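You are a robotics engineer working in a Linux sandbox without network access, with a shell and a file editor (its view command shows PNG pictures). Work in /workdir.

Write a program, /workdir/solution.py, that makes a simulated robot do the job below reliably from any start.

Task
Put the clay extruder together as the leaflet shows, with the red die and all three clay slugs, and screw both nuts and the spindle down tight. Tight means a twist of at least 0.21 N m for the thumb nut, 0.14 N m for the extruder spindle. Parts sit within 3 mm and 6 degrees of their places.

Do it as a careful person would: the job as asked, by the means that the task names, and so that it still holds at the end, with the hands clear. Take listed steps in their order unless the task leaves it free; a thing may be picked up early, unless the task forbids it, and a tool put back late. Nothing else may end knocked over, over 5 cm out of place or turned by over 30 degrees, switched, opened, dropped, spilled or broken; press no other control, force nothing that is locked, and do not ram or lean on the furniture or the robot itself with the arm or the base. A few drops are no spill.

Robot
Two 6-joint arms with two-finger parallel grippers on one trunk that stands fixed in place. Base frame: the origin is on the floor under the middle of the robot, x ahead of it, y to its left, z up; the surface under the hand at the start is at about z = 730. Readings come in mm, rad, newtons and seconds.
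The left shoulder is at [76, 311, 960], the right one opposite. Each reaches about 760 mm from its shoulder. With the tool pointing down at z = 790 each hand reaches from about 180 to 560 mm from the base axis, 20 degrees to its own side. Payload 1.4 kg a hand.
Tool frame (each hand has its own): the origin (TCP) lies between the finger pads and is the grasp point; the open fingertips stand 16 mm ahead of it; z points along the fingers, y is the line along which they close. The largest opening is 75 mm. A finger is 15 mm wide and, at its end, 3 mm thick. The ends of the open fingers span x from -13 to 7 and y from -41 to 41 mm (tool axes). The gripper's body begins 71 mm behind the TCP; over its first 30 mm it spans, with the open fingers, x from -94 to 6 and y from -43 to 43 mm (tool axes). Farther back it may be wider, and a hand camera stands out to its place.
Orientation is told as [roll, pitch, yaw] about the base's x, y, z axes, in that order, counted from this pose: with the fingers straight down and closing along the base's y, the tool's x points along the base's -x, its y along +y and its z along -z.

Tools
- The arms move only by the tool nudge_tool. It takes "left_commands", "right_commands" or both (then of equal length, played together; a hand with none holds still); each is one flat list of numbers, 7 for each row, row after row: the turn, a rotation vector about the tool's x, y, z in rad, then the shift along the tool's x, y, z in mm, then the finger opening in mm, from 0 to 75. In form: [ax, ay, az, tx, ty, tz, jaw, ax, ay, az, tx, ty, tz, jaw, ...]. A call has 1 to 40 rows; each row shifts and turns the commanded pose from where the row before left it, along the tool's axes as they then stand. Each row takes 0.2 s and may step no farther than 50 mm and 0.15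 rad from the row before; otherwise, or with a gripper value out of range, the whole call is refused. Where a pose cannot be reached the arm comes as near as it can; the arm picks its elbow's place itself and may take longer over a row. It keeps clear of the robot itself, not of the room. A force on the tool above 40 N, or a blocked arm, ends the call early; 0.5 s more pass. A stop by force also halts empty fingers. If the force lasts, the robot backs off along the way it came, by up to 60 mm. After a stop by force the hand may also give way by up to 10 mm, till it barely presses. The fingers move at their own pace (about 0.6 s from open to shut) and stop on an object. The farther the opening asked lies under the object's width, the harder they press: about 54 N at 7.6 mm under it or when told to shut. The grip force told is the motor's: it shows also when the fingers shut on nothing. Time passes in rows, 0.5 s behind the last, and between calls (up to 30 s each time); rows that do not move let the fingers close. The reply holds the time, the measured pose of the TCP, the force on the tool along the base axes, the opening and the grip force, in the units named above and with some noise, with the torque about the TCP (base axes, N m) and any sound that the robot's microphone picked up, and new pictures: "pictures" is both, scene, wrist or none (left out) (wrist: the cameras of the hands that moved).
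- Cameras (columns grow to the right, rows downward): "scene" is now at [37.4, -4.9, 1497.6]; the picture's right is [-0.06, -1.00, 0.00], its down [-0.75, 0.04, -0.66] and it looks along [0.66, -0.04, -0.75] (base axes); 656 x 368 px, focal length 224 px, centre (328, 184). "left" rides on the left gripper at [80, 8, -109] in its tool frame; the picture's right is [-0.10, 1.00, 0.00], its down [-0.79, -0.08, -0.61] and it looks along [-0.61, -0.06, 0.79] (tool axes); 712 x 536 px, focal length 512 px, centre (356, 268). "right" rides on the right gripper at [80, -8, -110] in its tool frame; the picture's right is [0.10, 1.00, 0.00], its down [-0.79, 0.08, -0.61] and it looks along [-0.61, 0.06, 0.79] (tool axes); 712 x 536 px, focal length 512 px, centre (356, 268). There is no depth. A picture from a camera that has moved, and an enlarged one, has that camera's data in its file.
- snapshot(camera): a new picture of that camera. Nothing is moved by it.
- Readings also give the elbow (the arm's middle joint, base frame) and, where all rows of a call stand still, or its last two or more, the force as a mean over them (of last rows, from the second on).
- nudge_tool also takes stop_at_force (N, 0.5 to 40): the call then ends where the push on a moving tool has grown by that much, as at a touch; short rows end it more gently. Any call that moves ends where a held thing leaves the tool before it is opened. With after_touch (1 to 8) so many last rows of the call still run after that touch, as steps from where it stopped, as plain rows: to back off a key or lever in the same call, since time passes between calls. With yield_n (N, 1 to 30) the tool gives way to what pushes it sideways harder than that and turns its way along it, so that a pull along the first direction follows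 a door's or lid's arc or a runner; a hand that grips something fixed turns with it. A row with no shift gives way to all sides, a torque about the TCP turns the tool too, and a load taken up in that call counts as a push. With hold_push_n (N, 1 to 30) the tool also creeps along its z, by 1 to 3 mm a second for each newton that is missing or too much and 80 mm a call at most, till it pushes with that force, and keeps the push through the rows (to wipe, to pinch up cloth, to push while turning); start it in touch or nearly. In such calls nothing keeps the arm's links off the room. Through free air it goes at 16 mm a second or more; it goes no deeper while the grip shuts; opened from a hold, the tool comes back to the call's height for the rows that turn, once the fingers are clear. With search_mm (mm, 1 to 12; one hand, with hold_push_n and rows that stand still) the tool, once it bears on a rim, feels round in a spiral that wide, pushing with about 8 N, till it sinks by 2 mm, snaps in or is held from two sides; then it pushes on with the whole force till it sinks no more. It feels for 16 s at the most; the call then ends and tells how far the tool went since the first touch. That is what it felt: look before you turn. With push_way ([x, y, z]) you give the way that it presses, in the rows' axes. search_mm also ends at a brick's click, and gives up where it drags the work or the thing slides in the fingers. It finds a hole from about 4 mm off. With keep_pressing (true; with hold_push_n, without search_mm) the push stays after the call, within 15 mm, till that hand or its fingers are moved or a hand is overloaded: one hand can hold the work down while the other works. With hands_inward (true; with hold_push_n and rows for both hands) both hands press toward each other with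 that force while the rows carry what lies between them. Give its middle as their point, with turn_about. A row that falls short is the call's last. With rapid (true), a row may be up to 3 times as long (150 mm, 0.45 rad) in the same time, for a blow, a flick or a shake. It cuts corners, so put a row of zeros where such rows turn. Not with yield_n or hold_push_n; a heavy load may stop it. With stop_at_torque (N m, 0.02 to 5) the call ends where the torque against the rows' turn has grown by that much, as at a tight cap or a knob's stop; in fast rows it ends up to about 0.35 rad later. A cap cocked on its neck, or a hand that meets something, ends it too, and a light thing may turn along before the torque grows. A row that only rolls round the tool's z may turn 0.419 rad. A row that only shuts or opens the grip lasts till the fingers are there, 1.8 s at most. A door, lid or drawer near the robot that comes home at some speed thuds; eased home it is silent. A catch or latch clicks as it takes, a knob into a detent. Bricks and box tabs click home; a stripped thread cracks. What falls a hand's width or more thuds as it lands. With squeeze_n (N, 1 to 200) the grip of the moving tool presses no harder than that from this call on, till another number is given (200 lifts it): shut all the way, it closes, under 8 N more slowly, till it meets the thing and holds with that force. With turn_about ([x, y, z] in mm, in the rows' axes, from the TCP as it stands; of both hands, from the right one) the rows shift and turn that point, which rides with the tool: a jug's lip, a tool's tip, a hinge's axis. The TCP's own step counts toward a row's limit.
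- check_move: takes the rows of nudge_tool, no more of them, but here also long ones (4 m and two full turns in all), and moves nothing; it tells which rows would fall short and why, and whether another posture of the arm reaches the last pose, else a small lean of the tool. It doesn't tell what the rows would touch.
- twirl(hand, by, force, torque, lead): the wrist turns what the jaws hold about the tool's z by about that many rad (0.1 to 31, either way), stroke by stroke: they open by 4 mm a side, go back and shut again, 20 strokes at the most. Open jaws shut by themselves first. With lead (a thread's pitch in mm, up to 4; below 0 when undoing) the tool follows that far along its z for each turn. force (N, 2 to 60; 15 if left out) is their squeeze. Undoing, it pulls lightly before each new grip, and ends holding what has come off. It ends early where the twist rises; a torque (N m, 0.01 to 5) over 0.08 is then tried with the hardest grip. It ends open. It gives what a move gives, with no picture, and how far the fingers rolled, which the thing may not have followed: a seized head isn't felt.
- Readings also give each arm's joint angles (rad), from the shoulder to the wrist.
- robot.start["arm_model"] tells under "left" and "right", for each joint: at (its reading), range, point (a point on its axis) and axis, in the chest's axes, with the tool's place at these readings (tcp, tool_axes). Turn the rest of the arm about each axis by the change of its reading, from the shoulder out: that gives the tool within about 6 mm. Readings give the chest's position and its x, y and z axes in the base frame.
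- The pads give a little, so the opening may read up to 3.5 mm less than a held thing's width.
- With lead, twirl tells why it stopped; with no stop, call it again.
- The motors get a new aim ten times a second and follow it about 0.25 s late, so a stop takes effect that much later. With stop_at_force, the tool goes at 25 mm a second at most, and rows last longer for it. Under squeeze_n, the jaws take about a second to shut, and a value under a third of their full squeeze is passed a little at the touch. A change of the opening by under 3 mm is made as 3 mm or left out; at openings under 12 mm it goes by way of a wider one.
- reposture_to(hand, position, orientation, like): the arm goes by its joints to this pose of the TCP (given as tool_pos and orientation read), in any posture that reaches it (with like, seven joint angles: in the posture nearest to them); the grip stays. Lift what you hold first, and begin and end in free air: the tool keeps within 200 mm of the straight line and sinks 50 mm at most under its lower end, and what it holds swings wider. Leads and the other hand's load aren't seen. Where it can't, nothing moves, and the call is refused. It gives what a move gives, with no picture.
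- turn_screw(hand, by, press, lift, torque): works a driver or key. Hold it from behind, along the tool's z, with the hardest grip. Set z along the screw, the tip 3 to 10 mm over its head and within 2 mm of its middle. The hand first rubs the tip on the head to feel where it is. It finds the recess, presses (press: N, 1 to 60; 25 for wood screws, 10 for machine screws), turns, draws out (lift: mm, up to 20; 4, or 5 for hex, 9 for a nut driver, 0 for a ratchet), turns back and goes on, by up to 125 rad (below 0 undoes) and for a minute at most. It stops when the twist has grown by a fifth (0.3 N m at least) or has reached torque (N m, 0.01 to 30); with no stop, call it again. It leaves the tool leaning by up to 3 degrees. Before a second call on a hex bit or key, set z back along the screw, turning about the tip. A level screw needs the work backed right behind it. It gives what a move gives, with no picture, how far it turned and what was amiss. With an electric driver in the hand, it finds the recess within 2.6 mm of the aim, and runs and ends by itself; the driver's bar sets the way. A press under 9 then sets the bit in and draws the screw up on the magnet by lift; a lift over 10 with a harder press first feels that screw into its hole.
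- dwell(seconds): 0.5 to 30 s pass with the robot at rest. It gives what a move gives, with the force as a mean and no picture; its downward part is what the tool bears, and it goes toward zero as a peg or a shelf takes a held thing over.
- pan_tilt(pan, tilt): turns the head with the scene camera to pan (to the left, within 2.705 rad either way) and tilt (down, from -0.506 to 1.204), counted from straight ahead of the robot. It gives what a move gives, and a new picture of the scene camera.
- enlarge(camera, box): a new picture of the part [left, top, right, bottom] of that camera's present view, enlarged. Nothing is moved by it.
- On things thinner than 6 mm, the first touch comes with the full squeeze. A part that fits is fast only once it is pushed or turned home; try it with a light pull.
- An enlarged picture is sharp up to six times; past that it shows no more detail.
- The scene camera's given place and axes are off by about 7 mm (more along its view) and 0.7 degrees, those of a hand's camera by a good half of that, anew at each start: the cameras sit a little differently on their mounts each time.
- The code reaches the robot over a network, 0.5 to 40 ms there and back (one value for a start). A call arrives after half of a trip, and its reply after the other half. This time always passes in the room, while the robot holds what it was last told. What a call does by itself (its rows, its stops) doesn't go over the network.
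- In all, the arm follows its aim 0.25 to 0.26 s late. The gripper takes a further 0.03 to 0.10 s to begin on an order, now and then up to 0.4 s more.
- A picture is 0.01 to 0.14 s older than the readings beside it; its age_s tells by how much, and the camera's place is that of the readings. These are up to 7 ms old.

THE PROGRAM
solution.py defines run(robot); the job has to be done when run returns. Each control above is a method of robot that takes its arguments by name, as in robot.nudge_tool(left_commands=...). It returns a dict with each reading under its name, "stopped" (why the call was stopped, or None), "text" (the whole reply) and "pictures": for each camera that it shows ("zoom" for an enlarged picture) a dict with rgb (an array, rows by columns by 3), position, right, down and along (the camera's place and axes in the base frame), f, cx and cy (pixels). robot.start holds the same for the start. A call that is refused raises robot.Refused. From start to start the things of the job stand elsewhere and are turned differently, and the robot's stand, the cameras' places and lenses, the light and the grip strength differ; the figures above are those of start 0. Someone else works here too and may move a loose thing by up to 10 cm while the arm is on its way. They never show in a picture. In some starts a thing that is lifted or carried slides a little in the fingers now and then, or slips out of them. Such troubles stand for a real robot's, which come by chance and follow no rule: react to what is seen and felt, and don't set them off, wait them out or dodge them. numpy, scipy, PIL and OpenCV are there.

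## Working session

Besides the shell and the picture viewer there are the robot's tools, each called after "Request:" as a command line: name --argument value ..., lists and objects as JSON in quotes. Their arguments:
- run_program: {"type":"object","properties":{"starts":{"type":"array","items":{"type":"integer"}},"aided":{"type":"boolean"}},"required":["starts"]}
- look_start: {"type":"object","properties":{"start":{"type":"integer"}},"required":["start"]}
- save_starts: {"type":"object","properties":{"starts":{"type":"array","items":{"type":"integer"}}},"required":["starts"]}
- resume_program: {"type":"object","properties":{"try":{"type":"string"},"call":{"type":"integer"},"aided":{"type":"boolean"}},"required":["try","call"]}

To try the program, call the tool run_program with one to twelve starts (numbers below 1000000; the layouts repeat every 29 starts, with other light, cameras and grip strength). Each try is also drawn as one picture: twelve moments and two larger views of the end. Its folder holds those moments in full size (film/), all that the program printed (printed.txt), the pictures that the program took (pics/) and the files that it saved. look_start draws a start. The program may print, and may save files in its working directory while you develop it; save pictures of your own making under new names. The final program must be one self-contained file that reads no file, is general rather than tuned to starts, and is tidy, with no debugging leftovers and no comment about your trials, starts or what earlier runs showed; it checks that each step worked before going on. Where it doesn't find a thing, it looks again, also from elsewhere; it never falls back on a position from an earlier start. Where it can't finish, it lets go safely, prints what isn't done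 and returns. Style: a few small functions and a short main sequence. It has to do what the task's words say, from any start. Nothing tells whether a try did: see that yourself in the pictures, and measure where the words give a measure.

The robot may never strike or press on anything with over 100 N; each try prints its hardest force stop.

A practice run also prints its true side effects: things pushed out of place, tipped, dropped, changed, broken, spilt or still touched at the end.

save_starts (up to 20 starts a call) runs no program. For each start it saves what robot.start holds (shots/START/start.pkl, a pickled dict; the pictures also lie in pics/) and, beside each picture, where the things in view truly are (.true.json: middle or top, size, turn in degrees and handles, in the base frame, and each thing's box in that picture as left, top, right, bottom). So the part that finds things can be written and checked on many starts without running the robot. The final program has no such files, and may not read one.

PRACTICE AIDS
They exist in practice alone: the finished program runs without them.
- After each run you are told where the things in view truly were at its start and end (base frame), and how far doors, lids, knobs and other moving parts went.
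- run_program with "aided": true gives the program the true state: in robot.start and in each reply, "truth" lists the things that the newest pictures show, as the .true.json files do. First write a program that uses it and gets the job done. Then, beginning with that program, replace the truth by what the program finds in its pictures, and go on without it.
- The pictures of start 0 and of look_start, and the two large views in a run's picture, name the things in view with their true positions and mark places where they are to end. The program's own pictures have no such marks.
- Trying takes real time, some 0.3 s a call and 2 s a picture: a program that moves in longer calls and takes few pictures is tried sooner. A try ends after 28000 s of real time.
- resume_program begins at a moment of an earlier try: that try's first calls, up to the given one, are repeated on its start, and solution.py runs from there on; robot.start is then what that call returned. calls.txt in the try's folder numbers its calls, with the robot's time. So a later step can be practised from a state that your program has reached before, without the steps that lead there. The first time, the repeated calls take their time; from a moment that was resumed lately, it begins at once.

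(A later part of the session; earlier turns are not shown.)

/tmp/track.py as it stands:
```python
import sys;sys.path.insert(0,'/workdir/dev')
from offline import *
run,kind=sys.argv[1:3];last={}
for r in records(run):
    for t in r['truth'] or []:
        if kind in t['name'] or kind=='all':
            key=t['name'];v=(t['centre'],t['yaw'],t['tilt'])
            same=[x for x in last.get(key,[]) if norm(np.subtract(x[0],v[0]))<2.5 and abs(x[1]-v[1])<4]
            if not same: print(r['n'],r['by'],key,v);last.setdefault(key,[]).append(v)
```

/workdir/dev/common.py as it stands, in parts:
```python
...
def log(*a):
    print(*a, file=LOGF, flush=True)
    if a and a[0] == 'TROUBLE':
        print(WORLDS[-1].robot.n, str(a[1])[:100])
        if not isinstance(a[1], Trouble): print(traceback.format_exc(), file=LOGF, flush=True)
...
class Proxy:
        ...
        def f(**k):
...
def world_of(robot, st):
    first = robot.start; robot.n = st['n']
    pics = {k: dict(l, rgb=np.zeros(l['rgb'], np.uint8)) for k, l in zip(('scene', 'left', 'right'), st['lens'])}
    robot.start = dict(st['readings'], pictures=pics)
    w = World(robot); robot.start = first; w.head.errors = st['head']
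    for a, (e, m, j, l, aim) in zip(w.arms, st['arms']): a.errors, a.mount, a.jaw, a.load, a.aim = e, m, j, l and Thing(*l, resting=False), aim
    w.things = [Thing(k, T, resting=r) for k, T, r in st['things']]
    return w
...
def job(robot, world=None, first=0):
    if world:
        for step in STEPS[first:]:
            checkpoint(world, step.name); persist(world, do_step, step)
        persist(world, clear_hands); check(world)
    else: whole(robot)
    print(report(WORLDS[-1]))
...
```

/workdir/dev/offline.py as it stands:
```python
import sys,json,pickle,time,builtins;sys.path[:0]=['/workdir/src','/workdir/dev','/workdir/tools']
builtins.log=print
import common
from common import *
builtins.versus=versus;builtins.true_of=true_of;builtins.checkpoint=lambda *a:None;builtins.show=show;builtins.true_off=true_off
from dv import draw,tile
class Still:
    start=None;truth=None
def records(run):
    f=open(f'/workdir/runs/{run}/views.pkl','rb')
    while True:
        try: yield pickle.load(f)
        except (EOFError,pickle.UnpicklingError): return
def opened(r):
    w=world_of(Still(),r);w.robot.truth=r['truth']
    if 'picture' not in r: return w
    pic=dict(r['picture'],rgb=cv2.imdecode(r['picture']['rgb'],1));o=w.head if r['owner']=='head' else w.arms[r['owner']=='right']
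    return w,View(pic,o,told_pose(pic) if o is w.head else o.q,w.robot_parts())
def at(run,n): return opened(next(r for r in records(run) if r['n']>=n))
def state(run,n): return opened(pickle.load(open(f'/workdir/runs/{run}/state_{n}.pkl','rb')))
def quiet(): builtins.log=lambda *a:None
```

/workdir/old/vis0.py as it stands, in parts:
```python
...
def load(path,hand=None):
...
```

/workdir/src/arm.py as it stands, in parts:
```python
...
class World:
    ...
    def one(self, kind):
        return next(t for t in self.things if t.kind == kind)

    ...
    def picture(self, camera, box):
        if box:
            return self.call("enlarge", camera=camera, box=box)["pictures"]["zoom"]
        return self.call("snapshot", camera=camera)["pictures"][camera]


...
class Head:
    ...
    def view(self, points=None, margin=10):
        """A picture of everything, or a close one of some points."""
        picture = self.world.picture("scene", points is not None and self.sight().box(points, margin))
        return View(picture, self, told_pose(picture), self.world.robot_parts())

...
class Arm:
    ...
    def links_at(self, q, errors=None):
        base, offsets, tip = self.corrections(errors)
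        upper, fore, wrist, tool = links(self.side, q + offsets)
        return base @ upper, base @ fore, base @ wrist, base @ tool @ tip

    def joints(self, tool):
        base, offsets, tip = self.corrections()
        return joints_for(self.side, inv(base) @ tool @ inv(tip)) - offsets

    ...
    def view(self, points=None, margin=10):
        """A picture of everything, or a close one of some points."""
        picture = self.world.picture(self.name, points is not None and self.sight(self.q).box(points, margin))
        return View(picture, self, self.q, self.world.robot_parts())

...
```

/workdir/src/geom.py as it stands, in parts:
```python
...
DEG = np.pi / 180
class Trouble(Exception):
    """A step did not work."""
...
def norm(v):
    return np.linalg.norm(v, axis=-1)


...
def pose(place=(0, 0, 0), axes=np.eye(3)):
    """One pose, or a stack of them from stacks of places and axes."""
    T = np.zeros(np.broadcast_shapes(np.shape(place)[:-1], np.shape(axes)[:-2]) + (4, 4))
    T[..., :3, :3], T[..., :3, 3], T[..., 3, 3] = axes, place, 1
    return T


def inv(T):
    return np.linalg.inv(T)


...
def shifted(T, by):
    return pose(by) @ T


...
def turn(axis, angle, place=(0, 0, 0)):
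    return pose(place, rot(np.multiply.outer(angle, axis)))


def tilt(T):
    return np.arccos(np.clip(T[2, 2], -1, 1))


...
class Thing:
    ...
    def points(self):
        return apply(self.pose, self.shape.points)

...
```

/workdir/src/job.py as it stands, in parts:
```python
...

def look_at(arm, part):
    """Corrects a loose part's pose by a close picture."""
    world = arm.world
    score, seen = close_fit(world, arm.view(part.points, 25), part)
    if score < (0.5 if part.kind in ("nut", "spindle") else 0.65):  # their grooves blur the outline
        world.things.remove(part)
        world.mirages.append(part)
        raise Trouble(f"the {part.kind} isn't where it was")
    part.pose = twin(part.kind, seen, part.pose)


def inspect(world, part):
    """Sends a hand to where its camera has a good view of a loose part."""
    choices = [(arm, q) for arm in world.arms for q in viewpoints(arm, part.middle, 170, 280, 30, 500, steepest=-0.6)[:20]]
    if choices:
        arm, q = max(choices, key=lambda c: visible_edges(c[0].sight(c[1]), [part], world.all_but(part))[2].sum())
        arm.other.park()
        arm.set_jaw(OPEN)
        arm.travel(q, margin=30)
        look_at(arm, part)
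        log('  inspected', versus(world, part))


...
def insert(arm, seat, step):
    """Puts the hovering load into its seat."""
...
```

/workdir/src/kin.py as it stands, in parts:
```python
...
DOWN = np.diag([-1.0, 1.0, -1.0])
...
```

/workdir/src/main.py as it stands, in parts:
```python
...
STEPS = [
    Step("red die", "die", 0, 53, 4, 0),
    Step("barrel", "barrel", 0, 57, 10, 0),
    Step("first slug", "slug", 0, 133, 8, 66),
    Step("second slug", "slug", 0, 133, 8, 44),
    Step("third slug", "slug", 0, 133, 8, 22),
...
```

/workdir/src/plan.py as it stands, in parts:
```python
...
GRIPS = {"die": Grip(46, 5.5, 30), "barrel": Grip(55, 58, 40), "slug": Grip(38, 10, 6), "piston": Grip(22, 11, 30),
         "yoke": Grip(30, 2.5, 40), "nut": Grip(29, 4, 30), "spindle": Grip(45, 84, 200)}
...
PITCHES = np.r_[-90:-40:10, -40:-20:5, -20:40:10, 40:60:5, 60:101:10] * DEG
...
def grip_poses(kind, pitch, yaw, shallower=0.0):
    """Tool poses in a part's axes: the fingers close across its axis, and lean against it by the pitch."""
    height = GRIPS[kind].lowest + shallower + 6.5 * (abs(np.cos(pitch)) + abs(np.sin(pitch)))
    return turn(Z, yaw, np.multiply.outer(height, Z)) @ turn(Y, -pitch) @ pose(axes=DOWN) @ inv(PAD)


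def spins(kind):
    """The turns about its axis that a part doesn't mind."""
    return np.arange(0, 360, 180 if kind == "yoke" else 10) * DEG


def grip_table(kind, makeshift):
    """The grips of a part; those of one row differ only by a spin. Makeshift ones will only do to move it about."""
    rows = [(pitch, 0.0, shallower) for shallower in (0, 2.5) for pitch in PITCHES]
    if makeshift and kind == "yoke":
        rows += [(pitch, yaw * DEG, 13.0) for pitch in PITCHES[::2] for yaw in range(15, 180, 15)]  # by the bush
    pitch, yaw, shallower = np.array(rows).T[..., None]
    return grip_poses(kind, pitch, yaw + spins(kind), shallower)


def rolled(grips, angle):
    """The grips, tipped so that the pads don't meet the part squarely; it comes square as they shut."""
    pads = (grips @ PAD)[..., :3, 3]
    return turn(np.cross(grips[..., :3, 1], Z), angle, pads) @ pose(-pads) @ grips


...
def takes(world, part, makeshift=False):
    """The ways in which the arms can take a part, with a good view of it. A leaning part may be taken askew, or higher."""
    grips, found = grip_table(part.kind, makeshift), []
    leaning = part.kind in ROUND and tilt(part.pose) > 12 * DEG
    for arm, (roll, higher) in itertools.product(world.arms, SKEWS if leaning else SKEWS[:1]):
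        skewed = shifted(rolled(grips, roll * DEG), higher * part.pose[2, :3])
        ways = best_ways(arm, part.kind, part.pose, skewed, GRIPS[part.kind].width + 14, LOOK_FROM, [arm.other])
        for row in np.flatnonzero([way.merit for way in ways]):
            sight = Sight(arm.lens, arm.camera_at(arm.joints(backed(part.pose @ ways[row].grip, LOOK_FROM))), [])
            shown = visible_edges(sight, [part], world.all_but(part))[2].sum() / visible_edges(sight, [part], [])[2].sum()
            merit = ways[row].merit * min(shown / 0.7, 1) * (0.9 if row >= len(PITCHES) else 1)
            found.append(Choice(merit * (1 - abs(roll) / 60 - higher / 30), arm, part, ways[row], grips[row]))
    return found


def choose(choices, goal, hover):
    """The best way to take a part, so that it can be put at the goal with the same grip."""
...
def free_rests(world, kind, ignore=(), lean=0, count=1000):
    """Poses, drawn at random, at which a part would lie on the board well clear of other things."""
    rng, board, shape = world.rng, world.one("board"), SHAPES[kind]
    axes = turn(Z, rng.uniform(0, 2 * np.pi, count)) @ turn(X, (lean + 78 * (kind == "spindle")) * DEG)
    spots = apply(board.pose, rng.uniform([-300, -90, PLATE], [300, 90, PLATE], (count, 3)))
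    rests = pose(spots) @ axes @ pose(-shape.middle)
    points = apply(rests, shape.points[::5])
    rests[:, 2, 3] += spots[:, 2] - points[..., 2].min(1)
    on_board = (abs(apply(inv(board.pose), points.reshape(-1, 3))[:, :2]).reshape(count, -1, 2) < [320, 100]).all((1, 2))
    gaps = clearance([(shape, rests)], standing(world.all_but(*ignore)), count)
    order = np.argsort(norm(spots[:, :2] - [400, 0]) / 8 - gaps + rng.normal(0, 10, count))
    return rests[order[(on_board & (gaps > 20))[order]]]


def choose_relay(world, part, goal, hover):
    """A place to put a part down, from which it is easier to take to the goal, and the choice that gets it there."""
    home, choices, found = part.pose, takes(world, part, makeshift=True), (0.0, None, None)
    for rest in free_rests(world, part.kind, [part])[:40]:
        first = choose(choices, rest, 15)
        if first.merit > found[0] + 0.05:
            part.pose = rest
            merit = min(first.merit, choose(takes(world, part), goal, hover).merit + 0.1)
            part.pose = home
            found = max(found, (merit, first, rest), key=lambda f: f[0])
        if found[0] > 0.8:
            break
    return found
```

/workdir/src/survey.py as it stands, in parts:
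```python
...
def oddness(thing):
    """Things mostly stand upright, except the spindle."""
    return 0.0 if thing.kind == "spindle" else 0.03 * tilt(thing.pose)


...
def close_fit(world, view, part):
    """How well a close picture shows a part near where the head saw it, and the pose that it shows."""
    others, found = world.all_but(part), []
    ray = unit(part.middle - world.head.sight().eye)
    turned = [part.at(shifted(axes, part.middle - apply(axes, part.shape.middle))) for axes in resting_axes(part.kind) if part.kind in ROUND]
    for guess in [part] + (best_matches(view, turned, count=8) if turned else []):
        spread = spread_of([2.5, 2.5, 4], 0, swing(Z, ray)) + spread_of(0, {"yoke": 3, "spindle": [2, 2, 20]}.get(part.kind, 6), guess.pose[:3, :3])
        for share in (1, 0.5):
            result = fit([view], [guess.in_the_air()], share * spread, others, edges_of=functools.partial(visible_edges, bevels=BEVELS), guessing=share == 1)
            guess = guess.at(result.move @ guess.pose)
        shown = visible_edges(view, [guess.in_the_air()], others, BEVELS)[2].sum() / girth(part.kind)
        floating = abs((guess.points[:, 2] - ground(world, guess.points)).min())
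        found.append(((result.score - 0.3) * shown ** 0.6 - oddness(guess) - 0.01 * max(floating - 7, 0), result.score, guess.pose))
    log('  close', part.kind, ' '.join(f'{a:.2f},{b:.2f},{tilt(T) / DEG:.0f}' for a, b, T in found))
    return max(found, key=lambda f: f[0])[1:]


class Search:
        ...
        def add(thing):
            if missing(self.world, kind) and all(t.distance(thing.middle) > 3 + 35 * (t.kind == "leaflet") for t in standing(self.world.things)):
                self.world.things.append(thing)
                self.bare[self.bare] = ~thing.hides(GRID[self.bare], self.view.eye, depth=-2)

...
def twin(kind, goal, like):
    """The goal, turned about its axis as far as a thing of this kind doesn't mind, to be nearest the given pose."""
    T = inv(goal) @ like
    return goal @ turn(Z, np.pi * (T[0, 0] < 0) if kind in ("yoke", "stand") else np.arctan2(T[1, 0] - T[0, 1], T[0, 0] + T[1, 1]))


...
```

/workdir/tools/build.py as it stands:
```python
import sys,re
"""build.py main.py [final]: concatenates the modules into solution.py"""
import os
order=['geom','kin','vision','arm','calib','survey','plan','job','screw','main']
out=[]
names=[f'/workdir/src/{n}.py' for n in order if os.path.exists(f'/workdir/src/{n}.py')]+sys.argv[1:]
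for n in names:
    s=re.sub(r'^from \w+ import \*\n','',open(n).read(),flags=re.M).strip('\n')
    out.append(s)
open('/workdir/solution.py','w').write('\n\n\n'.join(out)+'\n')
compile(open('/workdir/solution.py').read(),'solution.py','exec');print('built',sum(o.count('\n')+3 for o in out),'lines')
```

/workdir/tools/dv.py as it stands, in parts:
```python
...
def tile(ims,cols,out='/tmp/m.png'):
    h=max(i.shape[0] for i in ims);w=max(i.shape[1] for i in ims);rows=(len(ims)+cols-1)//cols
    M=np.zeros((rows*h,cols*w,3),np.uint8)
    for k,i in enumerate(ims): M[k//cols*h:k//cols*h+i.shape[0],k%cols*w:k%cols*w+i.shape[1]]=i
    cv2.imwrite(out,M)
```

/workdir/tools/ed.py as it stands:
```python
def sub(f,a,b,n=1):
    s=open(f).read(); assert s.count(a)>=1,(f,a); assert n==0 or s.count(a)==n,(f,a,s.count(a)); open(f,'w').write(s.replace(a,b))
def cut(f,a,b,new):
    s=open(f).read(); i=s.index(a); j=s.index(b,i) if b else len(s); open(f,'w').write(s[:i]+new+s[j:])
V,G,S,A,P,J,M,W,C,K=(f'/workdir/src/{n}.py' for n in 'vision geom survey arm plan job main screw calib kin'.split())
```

View /tmp/m.png

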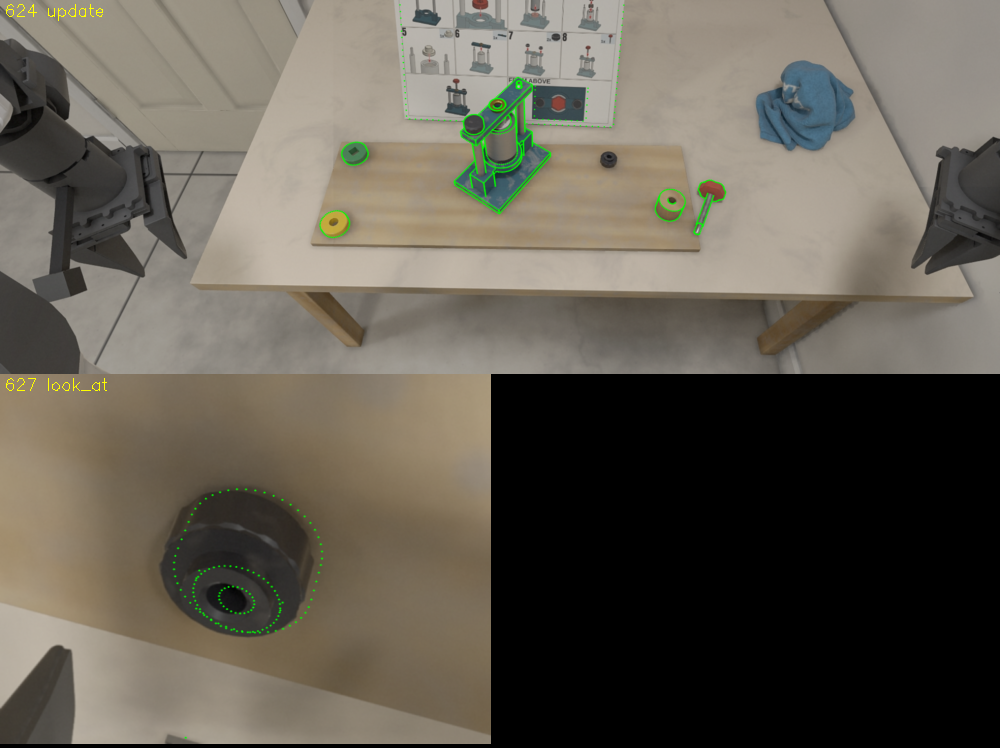

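```bash
cd /workdir; grep -l "slipped out" runs/0[2-3]*/log.txt | while read f; do echo $f $(grep -B1 "TROUBLE.*slipped out" $f | sed -E 's/.*t=[0-9.]+ (\[[^]]*\]).*/\1/' | tr '\n' ' '); done; ls -d runs/03[3-7]* | wc -l; cat > /tmp/die.py <<'E'
import sys;sys.path.insert(0,'/workdir/dev')
from offline import *
ims=[]
for run in ['037_start57','037_start63','037_start84']:
    k=0
    for r in records(run):
        if r['by'] in('look_at','sight_part','second_view') and r['n']<110:
            im=cv2.imdecode(r['picture']['rgb'],1);s=min(370/im.shape[0],500/im.shape[1]);im=cv2.resize(im,None,fx=s,fy=s,interpolation=cv2.INTER_AREA)
            if r['by']!='second_view' and k<2: ims.append(im);k+=1
        if r['n']>110: break
tile(ims,3)
E
OMP_NUM_THREADS=1 python /tmp/die.py
```

```text
runs/034_start14/log.txt [380.7, 130.8, 808.9] TROUBLE the slug slipped out of the fingers -- [461.7, 53.2, 807.2] TROUBLE the slug slipped out of the fingers
runs/034_start24/log.txt [491.0, 136.7, 918.4] TROUBLE the barrel slipped out of the fingers
runs/036_start49/log.txt [536.9, -179.0, 788.7] TROUBLE the nut slipped out of the fingers
runs/037_start59/log.txt [486.6, 31.3, 1051.4] TROUBLE the nut slipped out of the fingers
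runs/037_start61/log.txt [377.2, 247.4, 795.1] TROUBLE the slug slipped out of the fingers
51
```

View /tmp/m.png

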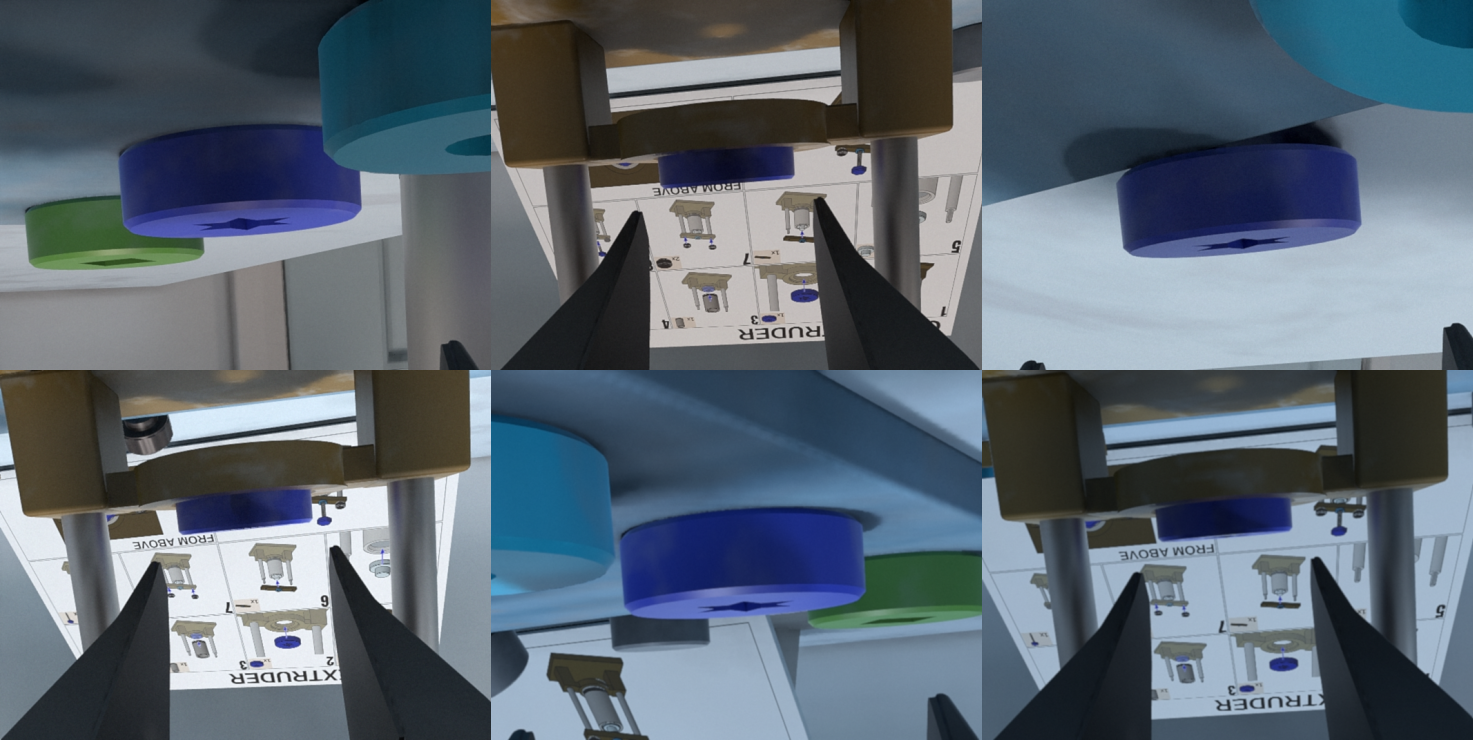

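```bash
cd /workdir; PYTHONPATH=tools python - <<'E'
from ed import *
cut(P,'def grip_table(','def rolled(','''def overturned(part):
    return tilt(part.pose) > 130 * DEG


def grip_table(part, makeshift):
    """The grips of a part; those of one row differ only by a spin. Makeshift ones will only do to move it about."""
    rows = [(pitch, 0.0, shallower) for shallower in (0, 2.5) for pitch in PITCHES]
    if makeshift and part.kind == "yoke":
        rows += [(pitch, yaw * DEG, 13.0) for pitch in PITCHES[::2] for yaw in range(15, 180, 15)]  # by the bush
    pitch, yaw, shallower = np.array(rows).T[..., None]
    grips = grip_poses(part.kind, pitch, yaw + spins(part.kind), shallower)
    if makeshift and overturned(part):
        return turn(X, np.pi, (0, 0, part.shape.points[:, 2].max() + GRIPS[part.kind].lowest - 3)) @ grips
    return grips


''')
sub(P,'grip_table(part.kind, makeshift), []','grip_table(part, makeshift), []')
sub(P,'''@ turn(X, (lean + 78 * (kind == "spindle")) * DEG)''','''@ turn(Y, (lean + 78 * (kind == "spindle")) * DEG)''')
cut(P,'def choose_relay(',None,'''def choose_relay(world, part, goal, hover):
    """A place to put a part down, from which it is easier to take to the goal, and the choice that gets it there.

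    One that is too far over to be put upright at one go is set on its edge."""
    home, choices, found = part.pose, takes(world, part, makeshift=True), (0.0, None, None)
    for lean in (0, 45, 65, 90) if tilt(home) > 100 * DEG and part.kind != "spindle" else (0,):
        for rest in free_rests(world, part.kind, [part], lean)[:15 if lean else 40]:
            first = choose(choices, rest, 15)
            if first.merit > found[0] + 0.05:
                part.pose = rest
                merit = min(first.merit, 0.7 - lean / 400 if lean else choose(takes(world, part), goal, hover).merit + 0.1)
                part.pose = home
                found = max(found, (merit, first, rest), key=lambda f: f[0])
            if found[0] > 0.8:
                return found
    return found
''')
cut(J,'def look_at(','def inspect(','''def look_at(arm, part):
    """Corrects a loose part's pose by a close picture. One that the head keeps finding at a place needs less proof."""
    world = arm.world
    score, seen = close_fit(world, arm.view(part.points, 25), part)
    doubted = sum(t.kind == part.kind and norm(t.middle - part.middle) < 6 for t in world.mirages)
    if score < max(0.65 - 0.15 * (doubted + (part.kind in ("nut", "spindle"))), 0.4):  # grooves blur an outline
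        world.things.remove(part)
        world.mirages.append(part)
        raise Trouble(f"the {part.kind} isn't where it was")
    part.pose = twin(part.kind, seen, part.pose)


''')
sub(S,'''shown ** 0.6 - oddness(guess) - 0.01''','''shown ** 0.6 - abs(oddness(guess) - oddness(part)) * (tilt(guess.pose) > tilt(part.pose)) - 0.01''')
E
cat > /tmp/drop.py <<'E'
import sys,glob;sys.path.insert(0,'/workdir/dev')
from offline import *
quiet()
rng=np.random.default_rng(int(sys.argv[1]))
runs=sorted(glob.glob('/workdir/runs/037_*'))
POS={'nut':[180,90,40],'yoke':[165,180,'side'],'piston':[123,90,180],'barrel':[90,180],'slug':[90],'die':[90]}
for kind in sys.argv[2:]:
  for tl in POS[kind]:
    out=[];t0=time.time()
    for d in rng.choice(runs,6,replace=False):
        run=d.split('/')[-1]
        name={'nut':'second nut','slug':'third slug','die':'red die'}.get(kind,kind)
        ns=[int(l.split()[-2]) for l in open(d+'/log.txt') if l.startswith('CHECKPOINT '+name)]
        if not ns: continue
        w=state(run,ns[0]);st=next(s for s in STEPS if s.name==name);seat=w.one('stand').pose@pose((st.x,0,st.z))
        for a in w.arms:
            T=a.links_at(a.joints(turn(Z,30*DEG*a.side,(270,425*a.side,1000))@pose(axes=DOWN)))[3]
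            w.readings[a.name+'_tool_pos']=T[:3,3];w.readings[a.name+'_orientation']=Rotation.from_matrix(T[:3,:3]@inv(DOWN)).as_euler('xyz')
        part=next(t for t in w.things if t.kind==kind and t.resting);w.rng=rng
        rests=free_rests(w,kind,[part],0 if tl=='side' else tl);part.pose=rests[rng.integers(len(rests))]
        if tl=='side': part.pose=shifted(part.pose@turn(X,np.pi/2),15*Z)
        c=choose(takes(w,part),seat,st.hover);s=f'{c.merit:.1f}'
        if c.merit<.45:
            m,c2,rest=choose_relay(w,part,seat,st.hover);s+=f'/R{m:.2f}'+(f'@{tilt(rest)/DEG:.0f},{c2.merit:.1f}' if c2 else '')
        out.append(s)
    print(kind,tl,' '.join(out),f'{time.time()-t0:.0f}s',flush=True)
E
(OMP_NUM_THREADS=1 python /tmp/drop.py 0 nut barrel slug > /tmp/d1.txt 2>&1 &) ; OMP_NUM_THREADS=1 timeout 560 python /tmp/drop.py 1 yoke piston die; sleep 5; cat /tmp/d1.txt
```

```text
yoke 165 0.0/R0.47@90,0.9 0.0/R0.47@90,1.0 0.0/R0.54@65,0.8 0.0/R0.54@65,0.8 0.0/R0.47@90,0.8 6s
yoke 180 0.0/R0.54@65,0.8 0.0/R0.54@65,0.7 0.0/R0.47@90,0.9 0.0/R0.54@65,0.9 0.0/R0.47@90,1.0 0.0/R0.54@65,0.8 9s
yoke side 0.0/R0.31@0,0.3 0.0/R0.00 0.0/R0.48@0,0.5 0.0/R0.00 0.0/R0.00 3s
piston 123 0.3/R0.35@45,0.4 0.0/R0.00 0.3/R0.36@45,0.4 0.0/R0.00 0.3/R0.31@45,0.3 0.0/R0.39@45,0.4 10s
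piston 90 0.7 0.9 0.8 0.9 0.7 0.7 4s
piston 180 0.0/R0.00 0.0/R0.00 0.0/R0.00 0.0/R0.00 0.0/R0.00 0.0/R0.00 6s
die 90 0.3/R0.00 0.0/R0.00 0.6 0.0/R0.00 0.7 0.9 12s
nut 180 0.0/R0.47@90,0.9 0.0/R0.47@90,0.9 0.0/R0.47@90,0.9 0.0/R0.47@90,0.9 0.0/R0.47@90,0.9 22s
nut 90 1.0 0.6 0.3/R0.00 1.0 1.0 8s
nut 40 1.0 1.0 1.0 1.1 1.0 1.0 22s
```

```bash
cd /workdir; sleep 20; cat /tmp/d1.txt; sed -i 's/for lean in (0, 45, 65, 90) if/for lean in (0, 45, 60, 75, 90) if/' src/plan.py; OMP_NUM_THREADS=1 timeout 560 python /tmp/drop.py 2 nut yoke slug; cat runs/037_start59/calls.txt | sed -n 614,620p | cut -c1-150; ls runs/037_start59/*.pkl | tr '\n' ' '
```

```text
nut 180 0.0/R0.47@90,0.9 0.0/R0.47@90,0.9 0.0/R0.47@90,0.9 0.0/R0.47@90,0.9 0.0/R0.47@90,0.9 22s
nut 90 1.0 0.6 0.3/R0.00 1.0 1.0 8s
nut 40 1.0 1.0 1.0 1.1 1.0 1.0 22s
barrel 90 0.6 0.8 0.7 1.0 0.7 1.0 14s
barrel 180 0.0/R0.54@65,0.6 0.0/R0.54@65,1.0 0.0/R0.54@65,0.9 0.0/R0.47@90,0.9 0.0/R0.47@90,0.8 0.0/R0.47@90,0.9 19s
nut 180 0.0/R0.51@75,0.9 0.0/R0.47@90,0.5 0.0/R0.47@90,0.6 0.0/R0.47@90,0.9 0.0/R0.47@90,1.0 25s
nut 90 0.8 0.4/R0.41@0,0.4 1.0 0.7 0.9 1.0 14s
nut 40 1.0 1.1 1.0 0.9 1.0 1.0 17s
yoke 165 0.0/R0.55@60,0.8 0.0/R0.55@60,0.9 0.0/R0.51@75,1.0 0.0/R0.55@60,0.8 0.0/R0.55@60,0.8 10s
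yoke 180 0.0/R0.51@75,0.9 0.0/R0.47@90,0.9 0.0/R0.51@75,0.9 0.0/R0.51@75,0.9 0.0/R0.51@75,0.9 7s
yoke side 0.0/R0.50@0,0.5 0.0/R0.00 0.0/R0.00 0.0/R0.00 0.0/R0.00 1s
slug 90 0.8 0.9 0.9 0.8 0.8 0.3/R0.00 7s
614 854.3 s enlarge
615 859.8 s nudge_tool
616 860.7 s nudge_tool
617 866.3 s nudge_tool
618 866.3 s snapshot
619 866.3 s enlarge
620 866.3 s enlarge
runs/037_start59/state_101.pkl runs/037_start59/state_128.pkl runs/037_start59/state_156.pkl runs/037_start59/state_180.pkl runs/037_start59/state_205.pkl runs/037_start59/state_229.pkl runs/037_start59/state_252.pkl runs/037_start59/state_276.pkl runs/037_start59/state_302.pkl runs/037_start59/state_327.pkl runs/037_start59/state_352.pkl runs/037_start59/state_376.pkl runs/037_start59/state_409.pkl runs/037_start59/state_434.pkl runs/037_start59/state_456.pkl runs/037_start59/state_48.pkl runs/037_start59/state_578.pkl runs/037_start59/state_614.pkl runs/037_start59/state_70.pkl runs/037_start59/views.pkl 
```

```bash
cd /workdir; cat > /tmp/mins.py <<'E'
import glob,re,collections,sys
cat=collections.defaultdict(list)
for f in sorted(glob.glob('/workdir/runs/'+sys.argv[1]+'/log.txt')):
    run=f.split('/')[-2].replace('_start',':');step='';n=0
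    for l in open(f):
        p=l.split()
        if l[0]=='#': n=p[0]
        elif l.startswith('CHECKPOINT') and p[1] not in('taken','mounted'): step=p[-3]
        elif p and p[0] in('load','load2','part','knob') and not(p[0]=='part' and step=='slug'): cat[p[0]].append((float(p[1]),run+n,step))
        elif p and p[0]=='anchor': cat['anchor'].append((float(p[2]),run+n,step))
        elif p and p[0]=='cal': cat['cal '+p[1]].append((float(p[2]),run+n,''))
        elif p and p[0]=='close': cat['close'].append((max((tuple(map(float,x.split(','))) for x in p[2:]))[1],run+n,p[1]))
        elif p and p[0]=='follow' and p[1] not in('green','yellow'): cat['follow '+p[1]].append((round(float(p[3])/min(float(p[2]),1),2),run+n,''))
for k,v in cat.items():
    seen=set();o=[]
    for s,w,st in sorted(v):
        if (w.split('#')[0],st) not in seen: seen.add((w.split('#')[0],st));o.append(f'{s} {w} {st}')
    print(k,len(v),'|',' | '.join(o[:4 if 'follow' in k else 8]))
E
python /tmp/mins.py '03[6-7]_*'
```

```text
cal stand 360 | 0.66 036:39#21  | 0.67 036:60#34  | 0.71 036:45#19  | 0.71 036:56#32  | 0.71 037:51#38  | 0.72 037:62#40  | 0.72 037:84#15  | 0.73 037:63#23 
cal board 360 | 0.69 037:58#34  | 0.73 037:53#38  | 0.79 036:60#30  | 0.79 037:51#15  | 0.79 037:65#36  | 0.8 036:46#34  | 0.81 036:56#36  | 0.81 037:57#30 
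follow board 743 | 0.48 037:58#48  | 0.49 036:37#48  | 0.49 036:55#48  | 0.49 036:56#48 
follow stand 659 | 0.37 037:84#46  | 0.38 036:37#180  | 0.38 037:51#285  | 0.38 037:62#428 
follow leaflet 569 | 0.21 037:84#592  | 0.22 036:41#157  | 0.22 037:53#665  | 0.23 036:60#141 
follow holder 608 | 0.39 036:39#106  | 0.41 036:45#375  | 0.42 036:56#117  | 0.42 037:62#795 
follow spindle 584 | -0.02 036:55#80  | 0.01 037:84#100  | 0.03 036:56#89  | 0.06 036:45#103 
follow die 25 | 0.57 036:37#55  | 0.6 037:54#55  | 0.61 036:56#55  | 0.61 037:65#67 
follow yoke 439 | 0.19 037:63#388  | 0.47 036:48#63  | 0.47 037:62#80  | 0.48 036:45#130 
follow barrel 77 | 0.38 036:56#68  | 0.38 037:75#81  | 0.42 036:46#81  | 0.42 036:50#65 
follow piston 370 | 0.17 037:65#223  | 0.25 037:57#136  | 0.26 036:41#204  | 0.27 036:46#137 
follow slug 507 | 0.23 037:57#187  | 0.25 036:46#81  | 0.31 037:75#81  | 0.36 036:52#178 
follow nut 1011 | 0.17 037:51#382  | 0.18 036:41#334  | 0.21 037:63#59  | 0.23 037:59#752 
close 283 | 0.3 036:37#308 piston | 0.41 037:51#58 die | 0.43 037:53#207 slug | 0.51 037:58#339 piston | 0.59 036:55#201 slug | 0.63 037:75#106 barrel | 0.64 037:51#764 spindle | 0.65 036:60#629 nut
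load 1053 | 0.65 036:49#629 nut | 0.65 037:84#639 nut | 0.66 037:57#454 nut | 0.66 037:61#647 nut | 0.69 036:48#605 nut | 0.7 037:51#776 spindle | 0.71 036:52#757 spindle | 0.71 037:53#842 spindle
anchor 3188 | 0.0 036:37#775 spindle | 0.0 036:39#831 spindle | 0.0 036:41#746 spindle | 0.0 036:45#776 spindle | 0.0 036:46#844 spindle | 0.0 036:48#781 spindle | 0.0 036:49#800 spindle | 0.0 036:50#851 spindle
load2 582 | 0.58 037:84#634 nut | 0.59 037:75#247 slug | 0.61 037:65#477 nut | 0.63 036:52#381 yoke | 0.65 036:46#194 slug | 0.66 036:46#873 spindle | 0.66 036:48#619 nut | 0.66 036:49#627 nut
part 220 | 0.59 037:75#975 spindle | 0.67 036:45#622 nut | 0.67 036:46#1065 spindle | 0.67 037:84#440 nut | 0.68 036:45#796 spindle | 0.69 036:49#643 nut | 0.69 036:60#478 nut | 0.69 037:65#498 nut
knob 1363 | 0.45 036:60#870 spindle | 0.49 037:51#849 spindle | 0.51 036:56#900 spindle | 0.51 037:54#942 spindle | 0.53 037:61#892 spindle | 0.54 036:39#725 nut | 0.54 036:41#801 spindle | 0.54 037:84#930 spindle
```

```bash
cd /workdir; cat > dev/exp_flip.py <<'E'
from common import *
def main(robot):
    if robot.start.get('clock') == 0: return job(robot)
    f = open('/workdir/runs/037_start59/views.pkl', 'rb')
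    while (r := pickle.load(f))['n'] < 624: pass
    job(robot, world_of(robot, r), first=8)
E
python tools/build.py dev/common.py dev/exp_flip.py; python - <<'E'
import pickle
s=pickle.load(open('/workdir/shots/0/start.pkl','rb'));print(s['clock'],type(s['clock']))
E
```

```text
built 2078 lines
0.0 <class 'float'>
```

Request:
resume_program --try "037_start59" --call 624 --aided true

```text
start 59: the program ran to its end; ended at 1612 s after 470 calls; force stops 0; side effects: none; picture: runs/038_start59/film.png
truly, at the start (base frame, mm): extruder stand middle [566.0, 74.0, 834.0], turned -35.0 degrees; extruder die middle [543.0, 448.0, 737.0], turned -25.0 degrees; extruder barrel middle [445.0, 279.0, 784.0], turned -142.0 degrees; clay slug middle [455.0, 197.0, 753.0], turned -90.0 degrees; clay slug middle [535.0, 195.0, 753.0], turned -90.0 degrees; clay slug middle [528.0, 269.0, 753.0], turned -108.0 degrees; extruder piston middle [397.0, -98.0, 748.0], turned 32.0 degrees; extruder yoke middle [523.0, -107.0, 752.0], turned 152.0 degrees; thumb nut middle [399.0, 2.0, 744.0], turned 96.0 degrees; thumb nut middle [421.0, 116.0, 751.0], turned 148.0 degrees; extruder spindle middle [481.0, -284.0, 750.0], turned 153.0 degrees; extruder die middle [444.0, 358.0, 749.0], turned -90.0 degrees; extruder board middle [520.0, 65.0, 753.0], turned -90.0 degrees
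truly, at the end (base frame, mm): extruder stand middle [566.0, 74.0, 834.0], turned -35.0 degrees; extruder die middle [566.0, 74.0, 802.0], turned 63.0 degrees; extruder barrel middle [566.0, 74.0, 841.0], turned -164.0 degrees; clay slug middle [567.0, 75.0, 842.0], turned -103.0 degrees; clay slug middle [567.0, 74.0, 864.0], turned -109.0 degrees; extruder piston middle [567.0, 74.0, 886.0], turned 84.0 degrees; extruder yoke middle [566.0, 73.0, 912.0], turned 145.0 degrees; thumb nut middle [612.0, 41.0, 925.0], turned -44.0 degrees; thumb nut middle [520.0, 106.0, 925.0], turned 127.0 degrees; extruder spindle middle [566.0, 73.0, 949.0], turned 177.0 degrees; extruder die middle [444.0, 358.0, 749.0], turned -90.0 degrees; extruder die middle [596.0, 358.0, 749.0], turned -90.0 degrees
die[0, 0, 60]/0 barrel[0, 0, 99]/0 slug[0, 1, 100]/0 slug[1, 1, 122]/0 slug[1, 1, 78]/0 piston[1, 1, 144]/0 yoke[1, -1, 170]/0 nut[57, -1, 183]/0 nut[-56, 0, 183]/0 spindle[1, -1, 207]/0
```

```bash
cd /workdir; grep -E "FETCH|relay|seen|close|held|inspected|seed|TROUBLE|CHECK" runs/038_start59/log.txt | cut -c1-200 | head -24; OMP_NUM_THREADS=1 python /tmp/track.py 038_start59 nut | head -8
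```

```text
CHECKPOINT second nut 624 1
  seed nut [ 576. -128.  758.] 0.5 [ 588.6  -130.06  751.38] 180
  close nut 0.49,0.76,179 0.44,0.82,1 0.49,0.77,179 0.43,0.80,2 0.26,0.62,47 0.26,0.63,48 0.24,0.62,76 0.43,0.80,1 0.26,0.63,46
  inspected nut [ 586.1 -131.8  755.9] tilt 179 TRUE d[-1.9 -9.8  4.9] tilt 180
  relay 0.0 0.475
FETCH nut [ 586.1 -131.8  755.9] tilt 179 TRUE d[-1.9 -9.8  4.9] tilt 180 right 0.84 55.0 pitch 145 roll 0 [447.41 -59.52 757.05]
  close nut 0.38,0.66,175 0.31,0.67,49 0.30,0.66,11 0.31,0.67,12 0.33,0.70,4 0.28,0.63,33 0.28,0.64,14 0.23,0.51,143 0.38,0.66,178
  seen nut [ 586.  -130.   756.2] tilt 178 TRUE d[-2.  -8.   5.2] tilt 180 shift [-0.11  1.73  0.33] [2.05 1.9 ] moved []
  held nut [ 587.3 -132.3  782.1] tilt 178 TRUE d[ -0.7 -10.3   4.1] tilt 180
  seed nut [468. -48. 758.] 0.34 [461.3  -48.77 755.36] 46
FETCH nut [461.3 -48.8 755.4] tilt 46 TRUE d[ 1.3 -6.8 -1.6] tilt 90 right 1.04 55.0 pitch 80 roll 0 False
  close nut 0.17,0.47,55 0.43,0.73,91 0.25,0.61,49 0.29,0.66,69 0.42,0.72,91 0.30,0.66,33 0.16,0.49,13 0.28,0.64,32 0.28,0.66,91 0.17,0.51,13
  seen nut [459.1 -51.8 758.6] tilt 91 TRUE d[-0.9 -9.8  1.6] tilt 90 shift [-2.18 -3.01  3.2 ] [12.22 50.57] moved []
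FETCH nut [459.1 -51.8 758.6] tilt 91 TRUE d[-0.9 -9.8  1.6] tilt 90 left 0.94 55.0 pitch 90 roll 0 False
  close nut 0.50,0.80,91 0.49,0.78,91 0.26,0.61,21 0.40,0.76,31 0.40,0.76,31 0.34,0.71,30 0.44,0.78,42 0.26,0.60,26 0.34,0.65,147 0.21,0.55,8
  seen nut [459.5 -49.2 760.3] tilt 91 TRUE d[-0.5 -7.2  3.3] tilt 90 shift [0.37 2.56 1.74] [3.22 1.06] moved []
  held nut [458.  -48.8 787.9] tilt 91 TRUE d[-0.  -7.8  2.9] tilt 89
CHECKPOINT taken 692 30
CHECKPOINT mounted 715 40
CHECKPOINT spindle 886 54
FETCH spindle [ 481.1 -289.4  749.1] tilt 87 TRUE d[-0.9 -7.4 -0.9] tilt 86 right 1.04 55.0 pitch 100 roll 0 False
  close spindle 0.34,0.70,85
  seen spindle [ 478.1 -290.3  754.4] tilt 85 TRUE d[-3.9 -8.3  4.4] tilt 86 shift [-3.   -0.83  5.29] [4.64 1.99] moved []
  held spindle [ 476.4 -290.1  780.3] tilt 86 TRUE d[-3.6 -9.1  4.3] tilt 87
631 update thumb nut ([588.0, -122.0, 751.0], 22.0, 180)
631 update thumb nut ([521.0, 106.0, 925.0], 127.0, 0)
650 grasp thumb nut ([588.0, -122.0, 778.0], 22.0, 180)
652 carry thumb nut ([456.0, -45.0, 801.0], -50.0, 91)
664 update thumb nut ([460.0, -42.0, 757.0], -50.0, 90)
692 grasp thumb nut ([458.0, -41.0, 785.0], -48.0, 89)
694 carry thumb nut ([612.0, 43.0, 976.0], -16.0, 2)
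703 sight_load thumb nut ([612.0, 42.0, 944.0], -16.0, 1)
```

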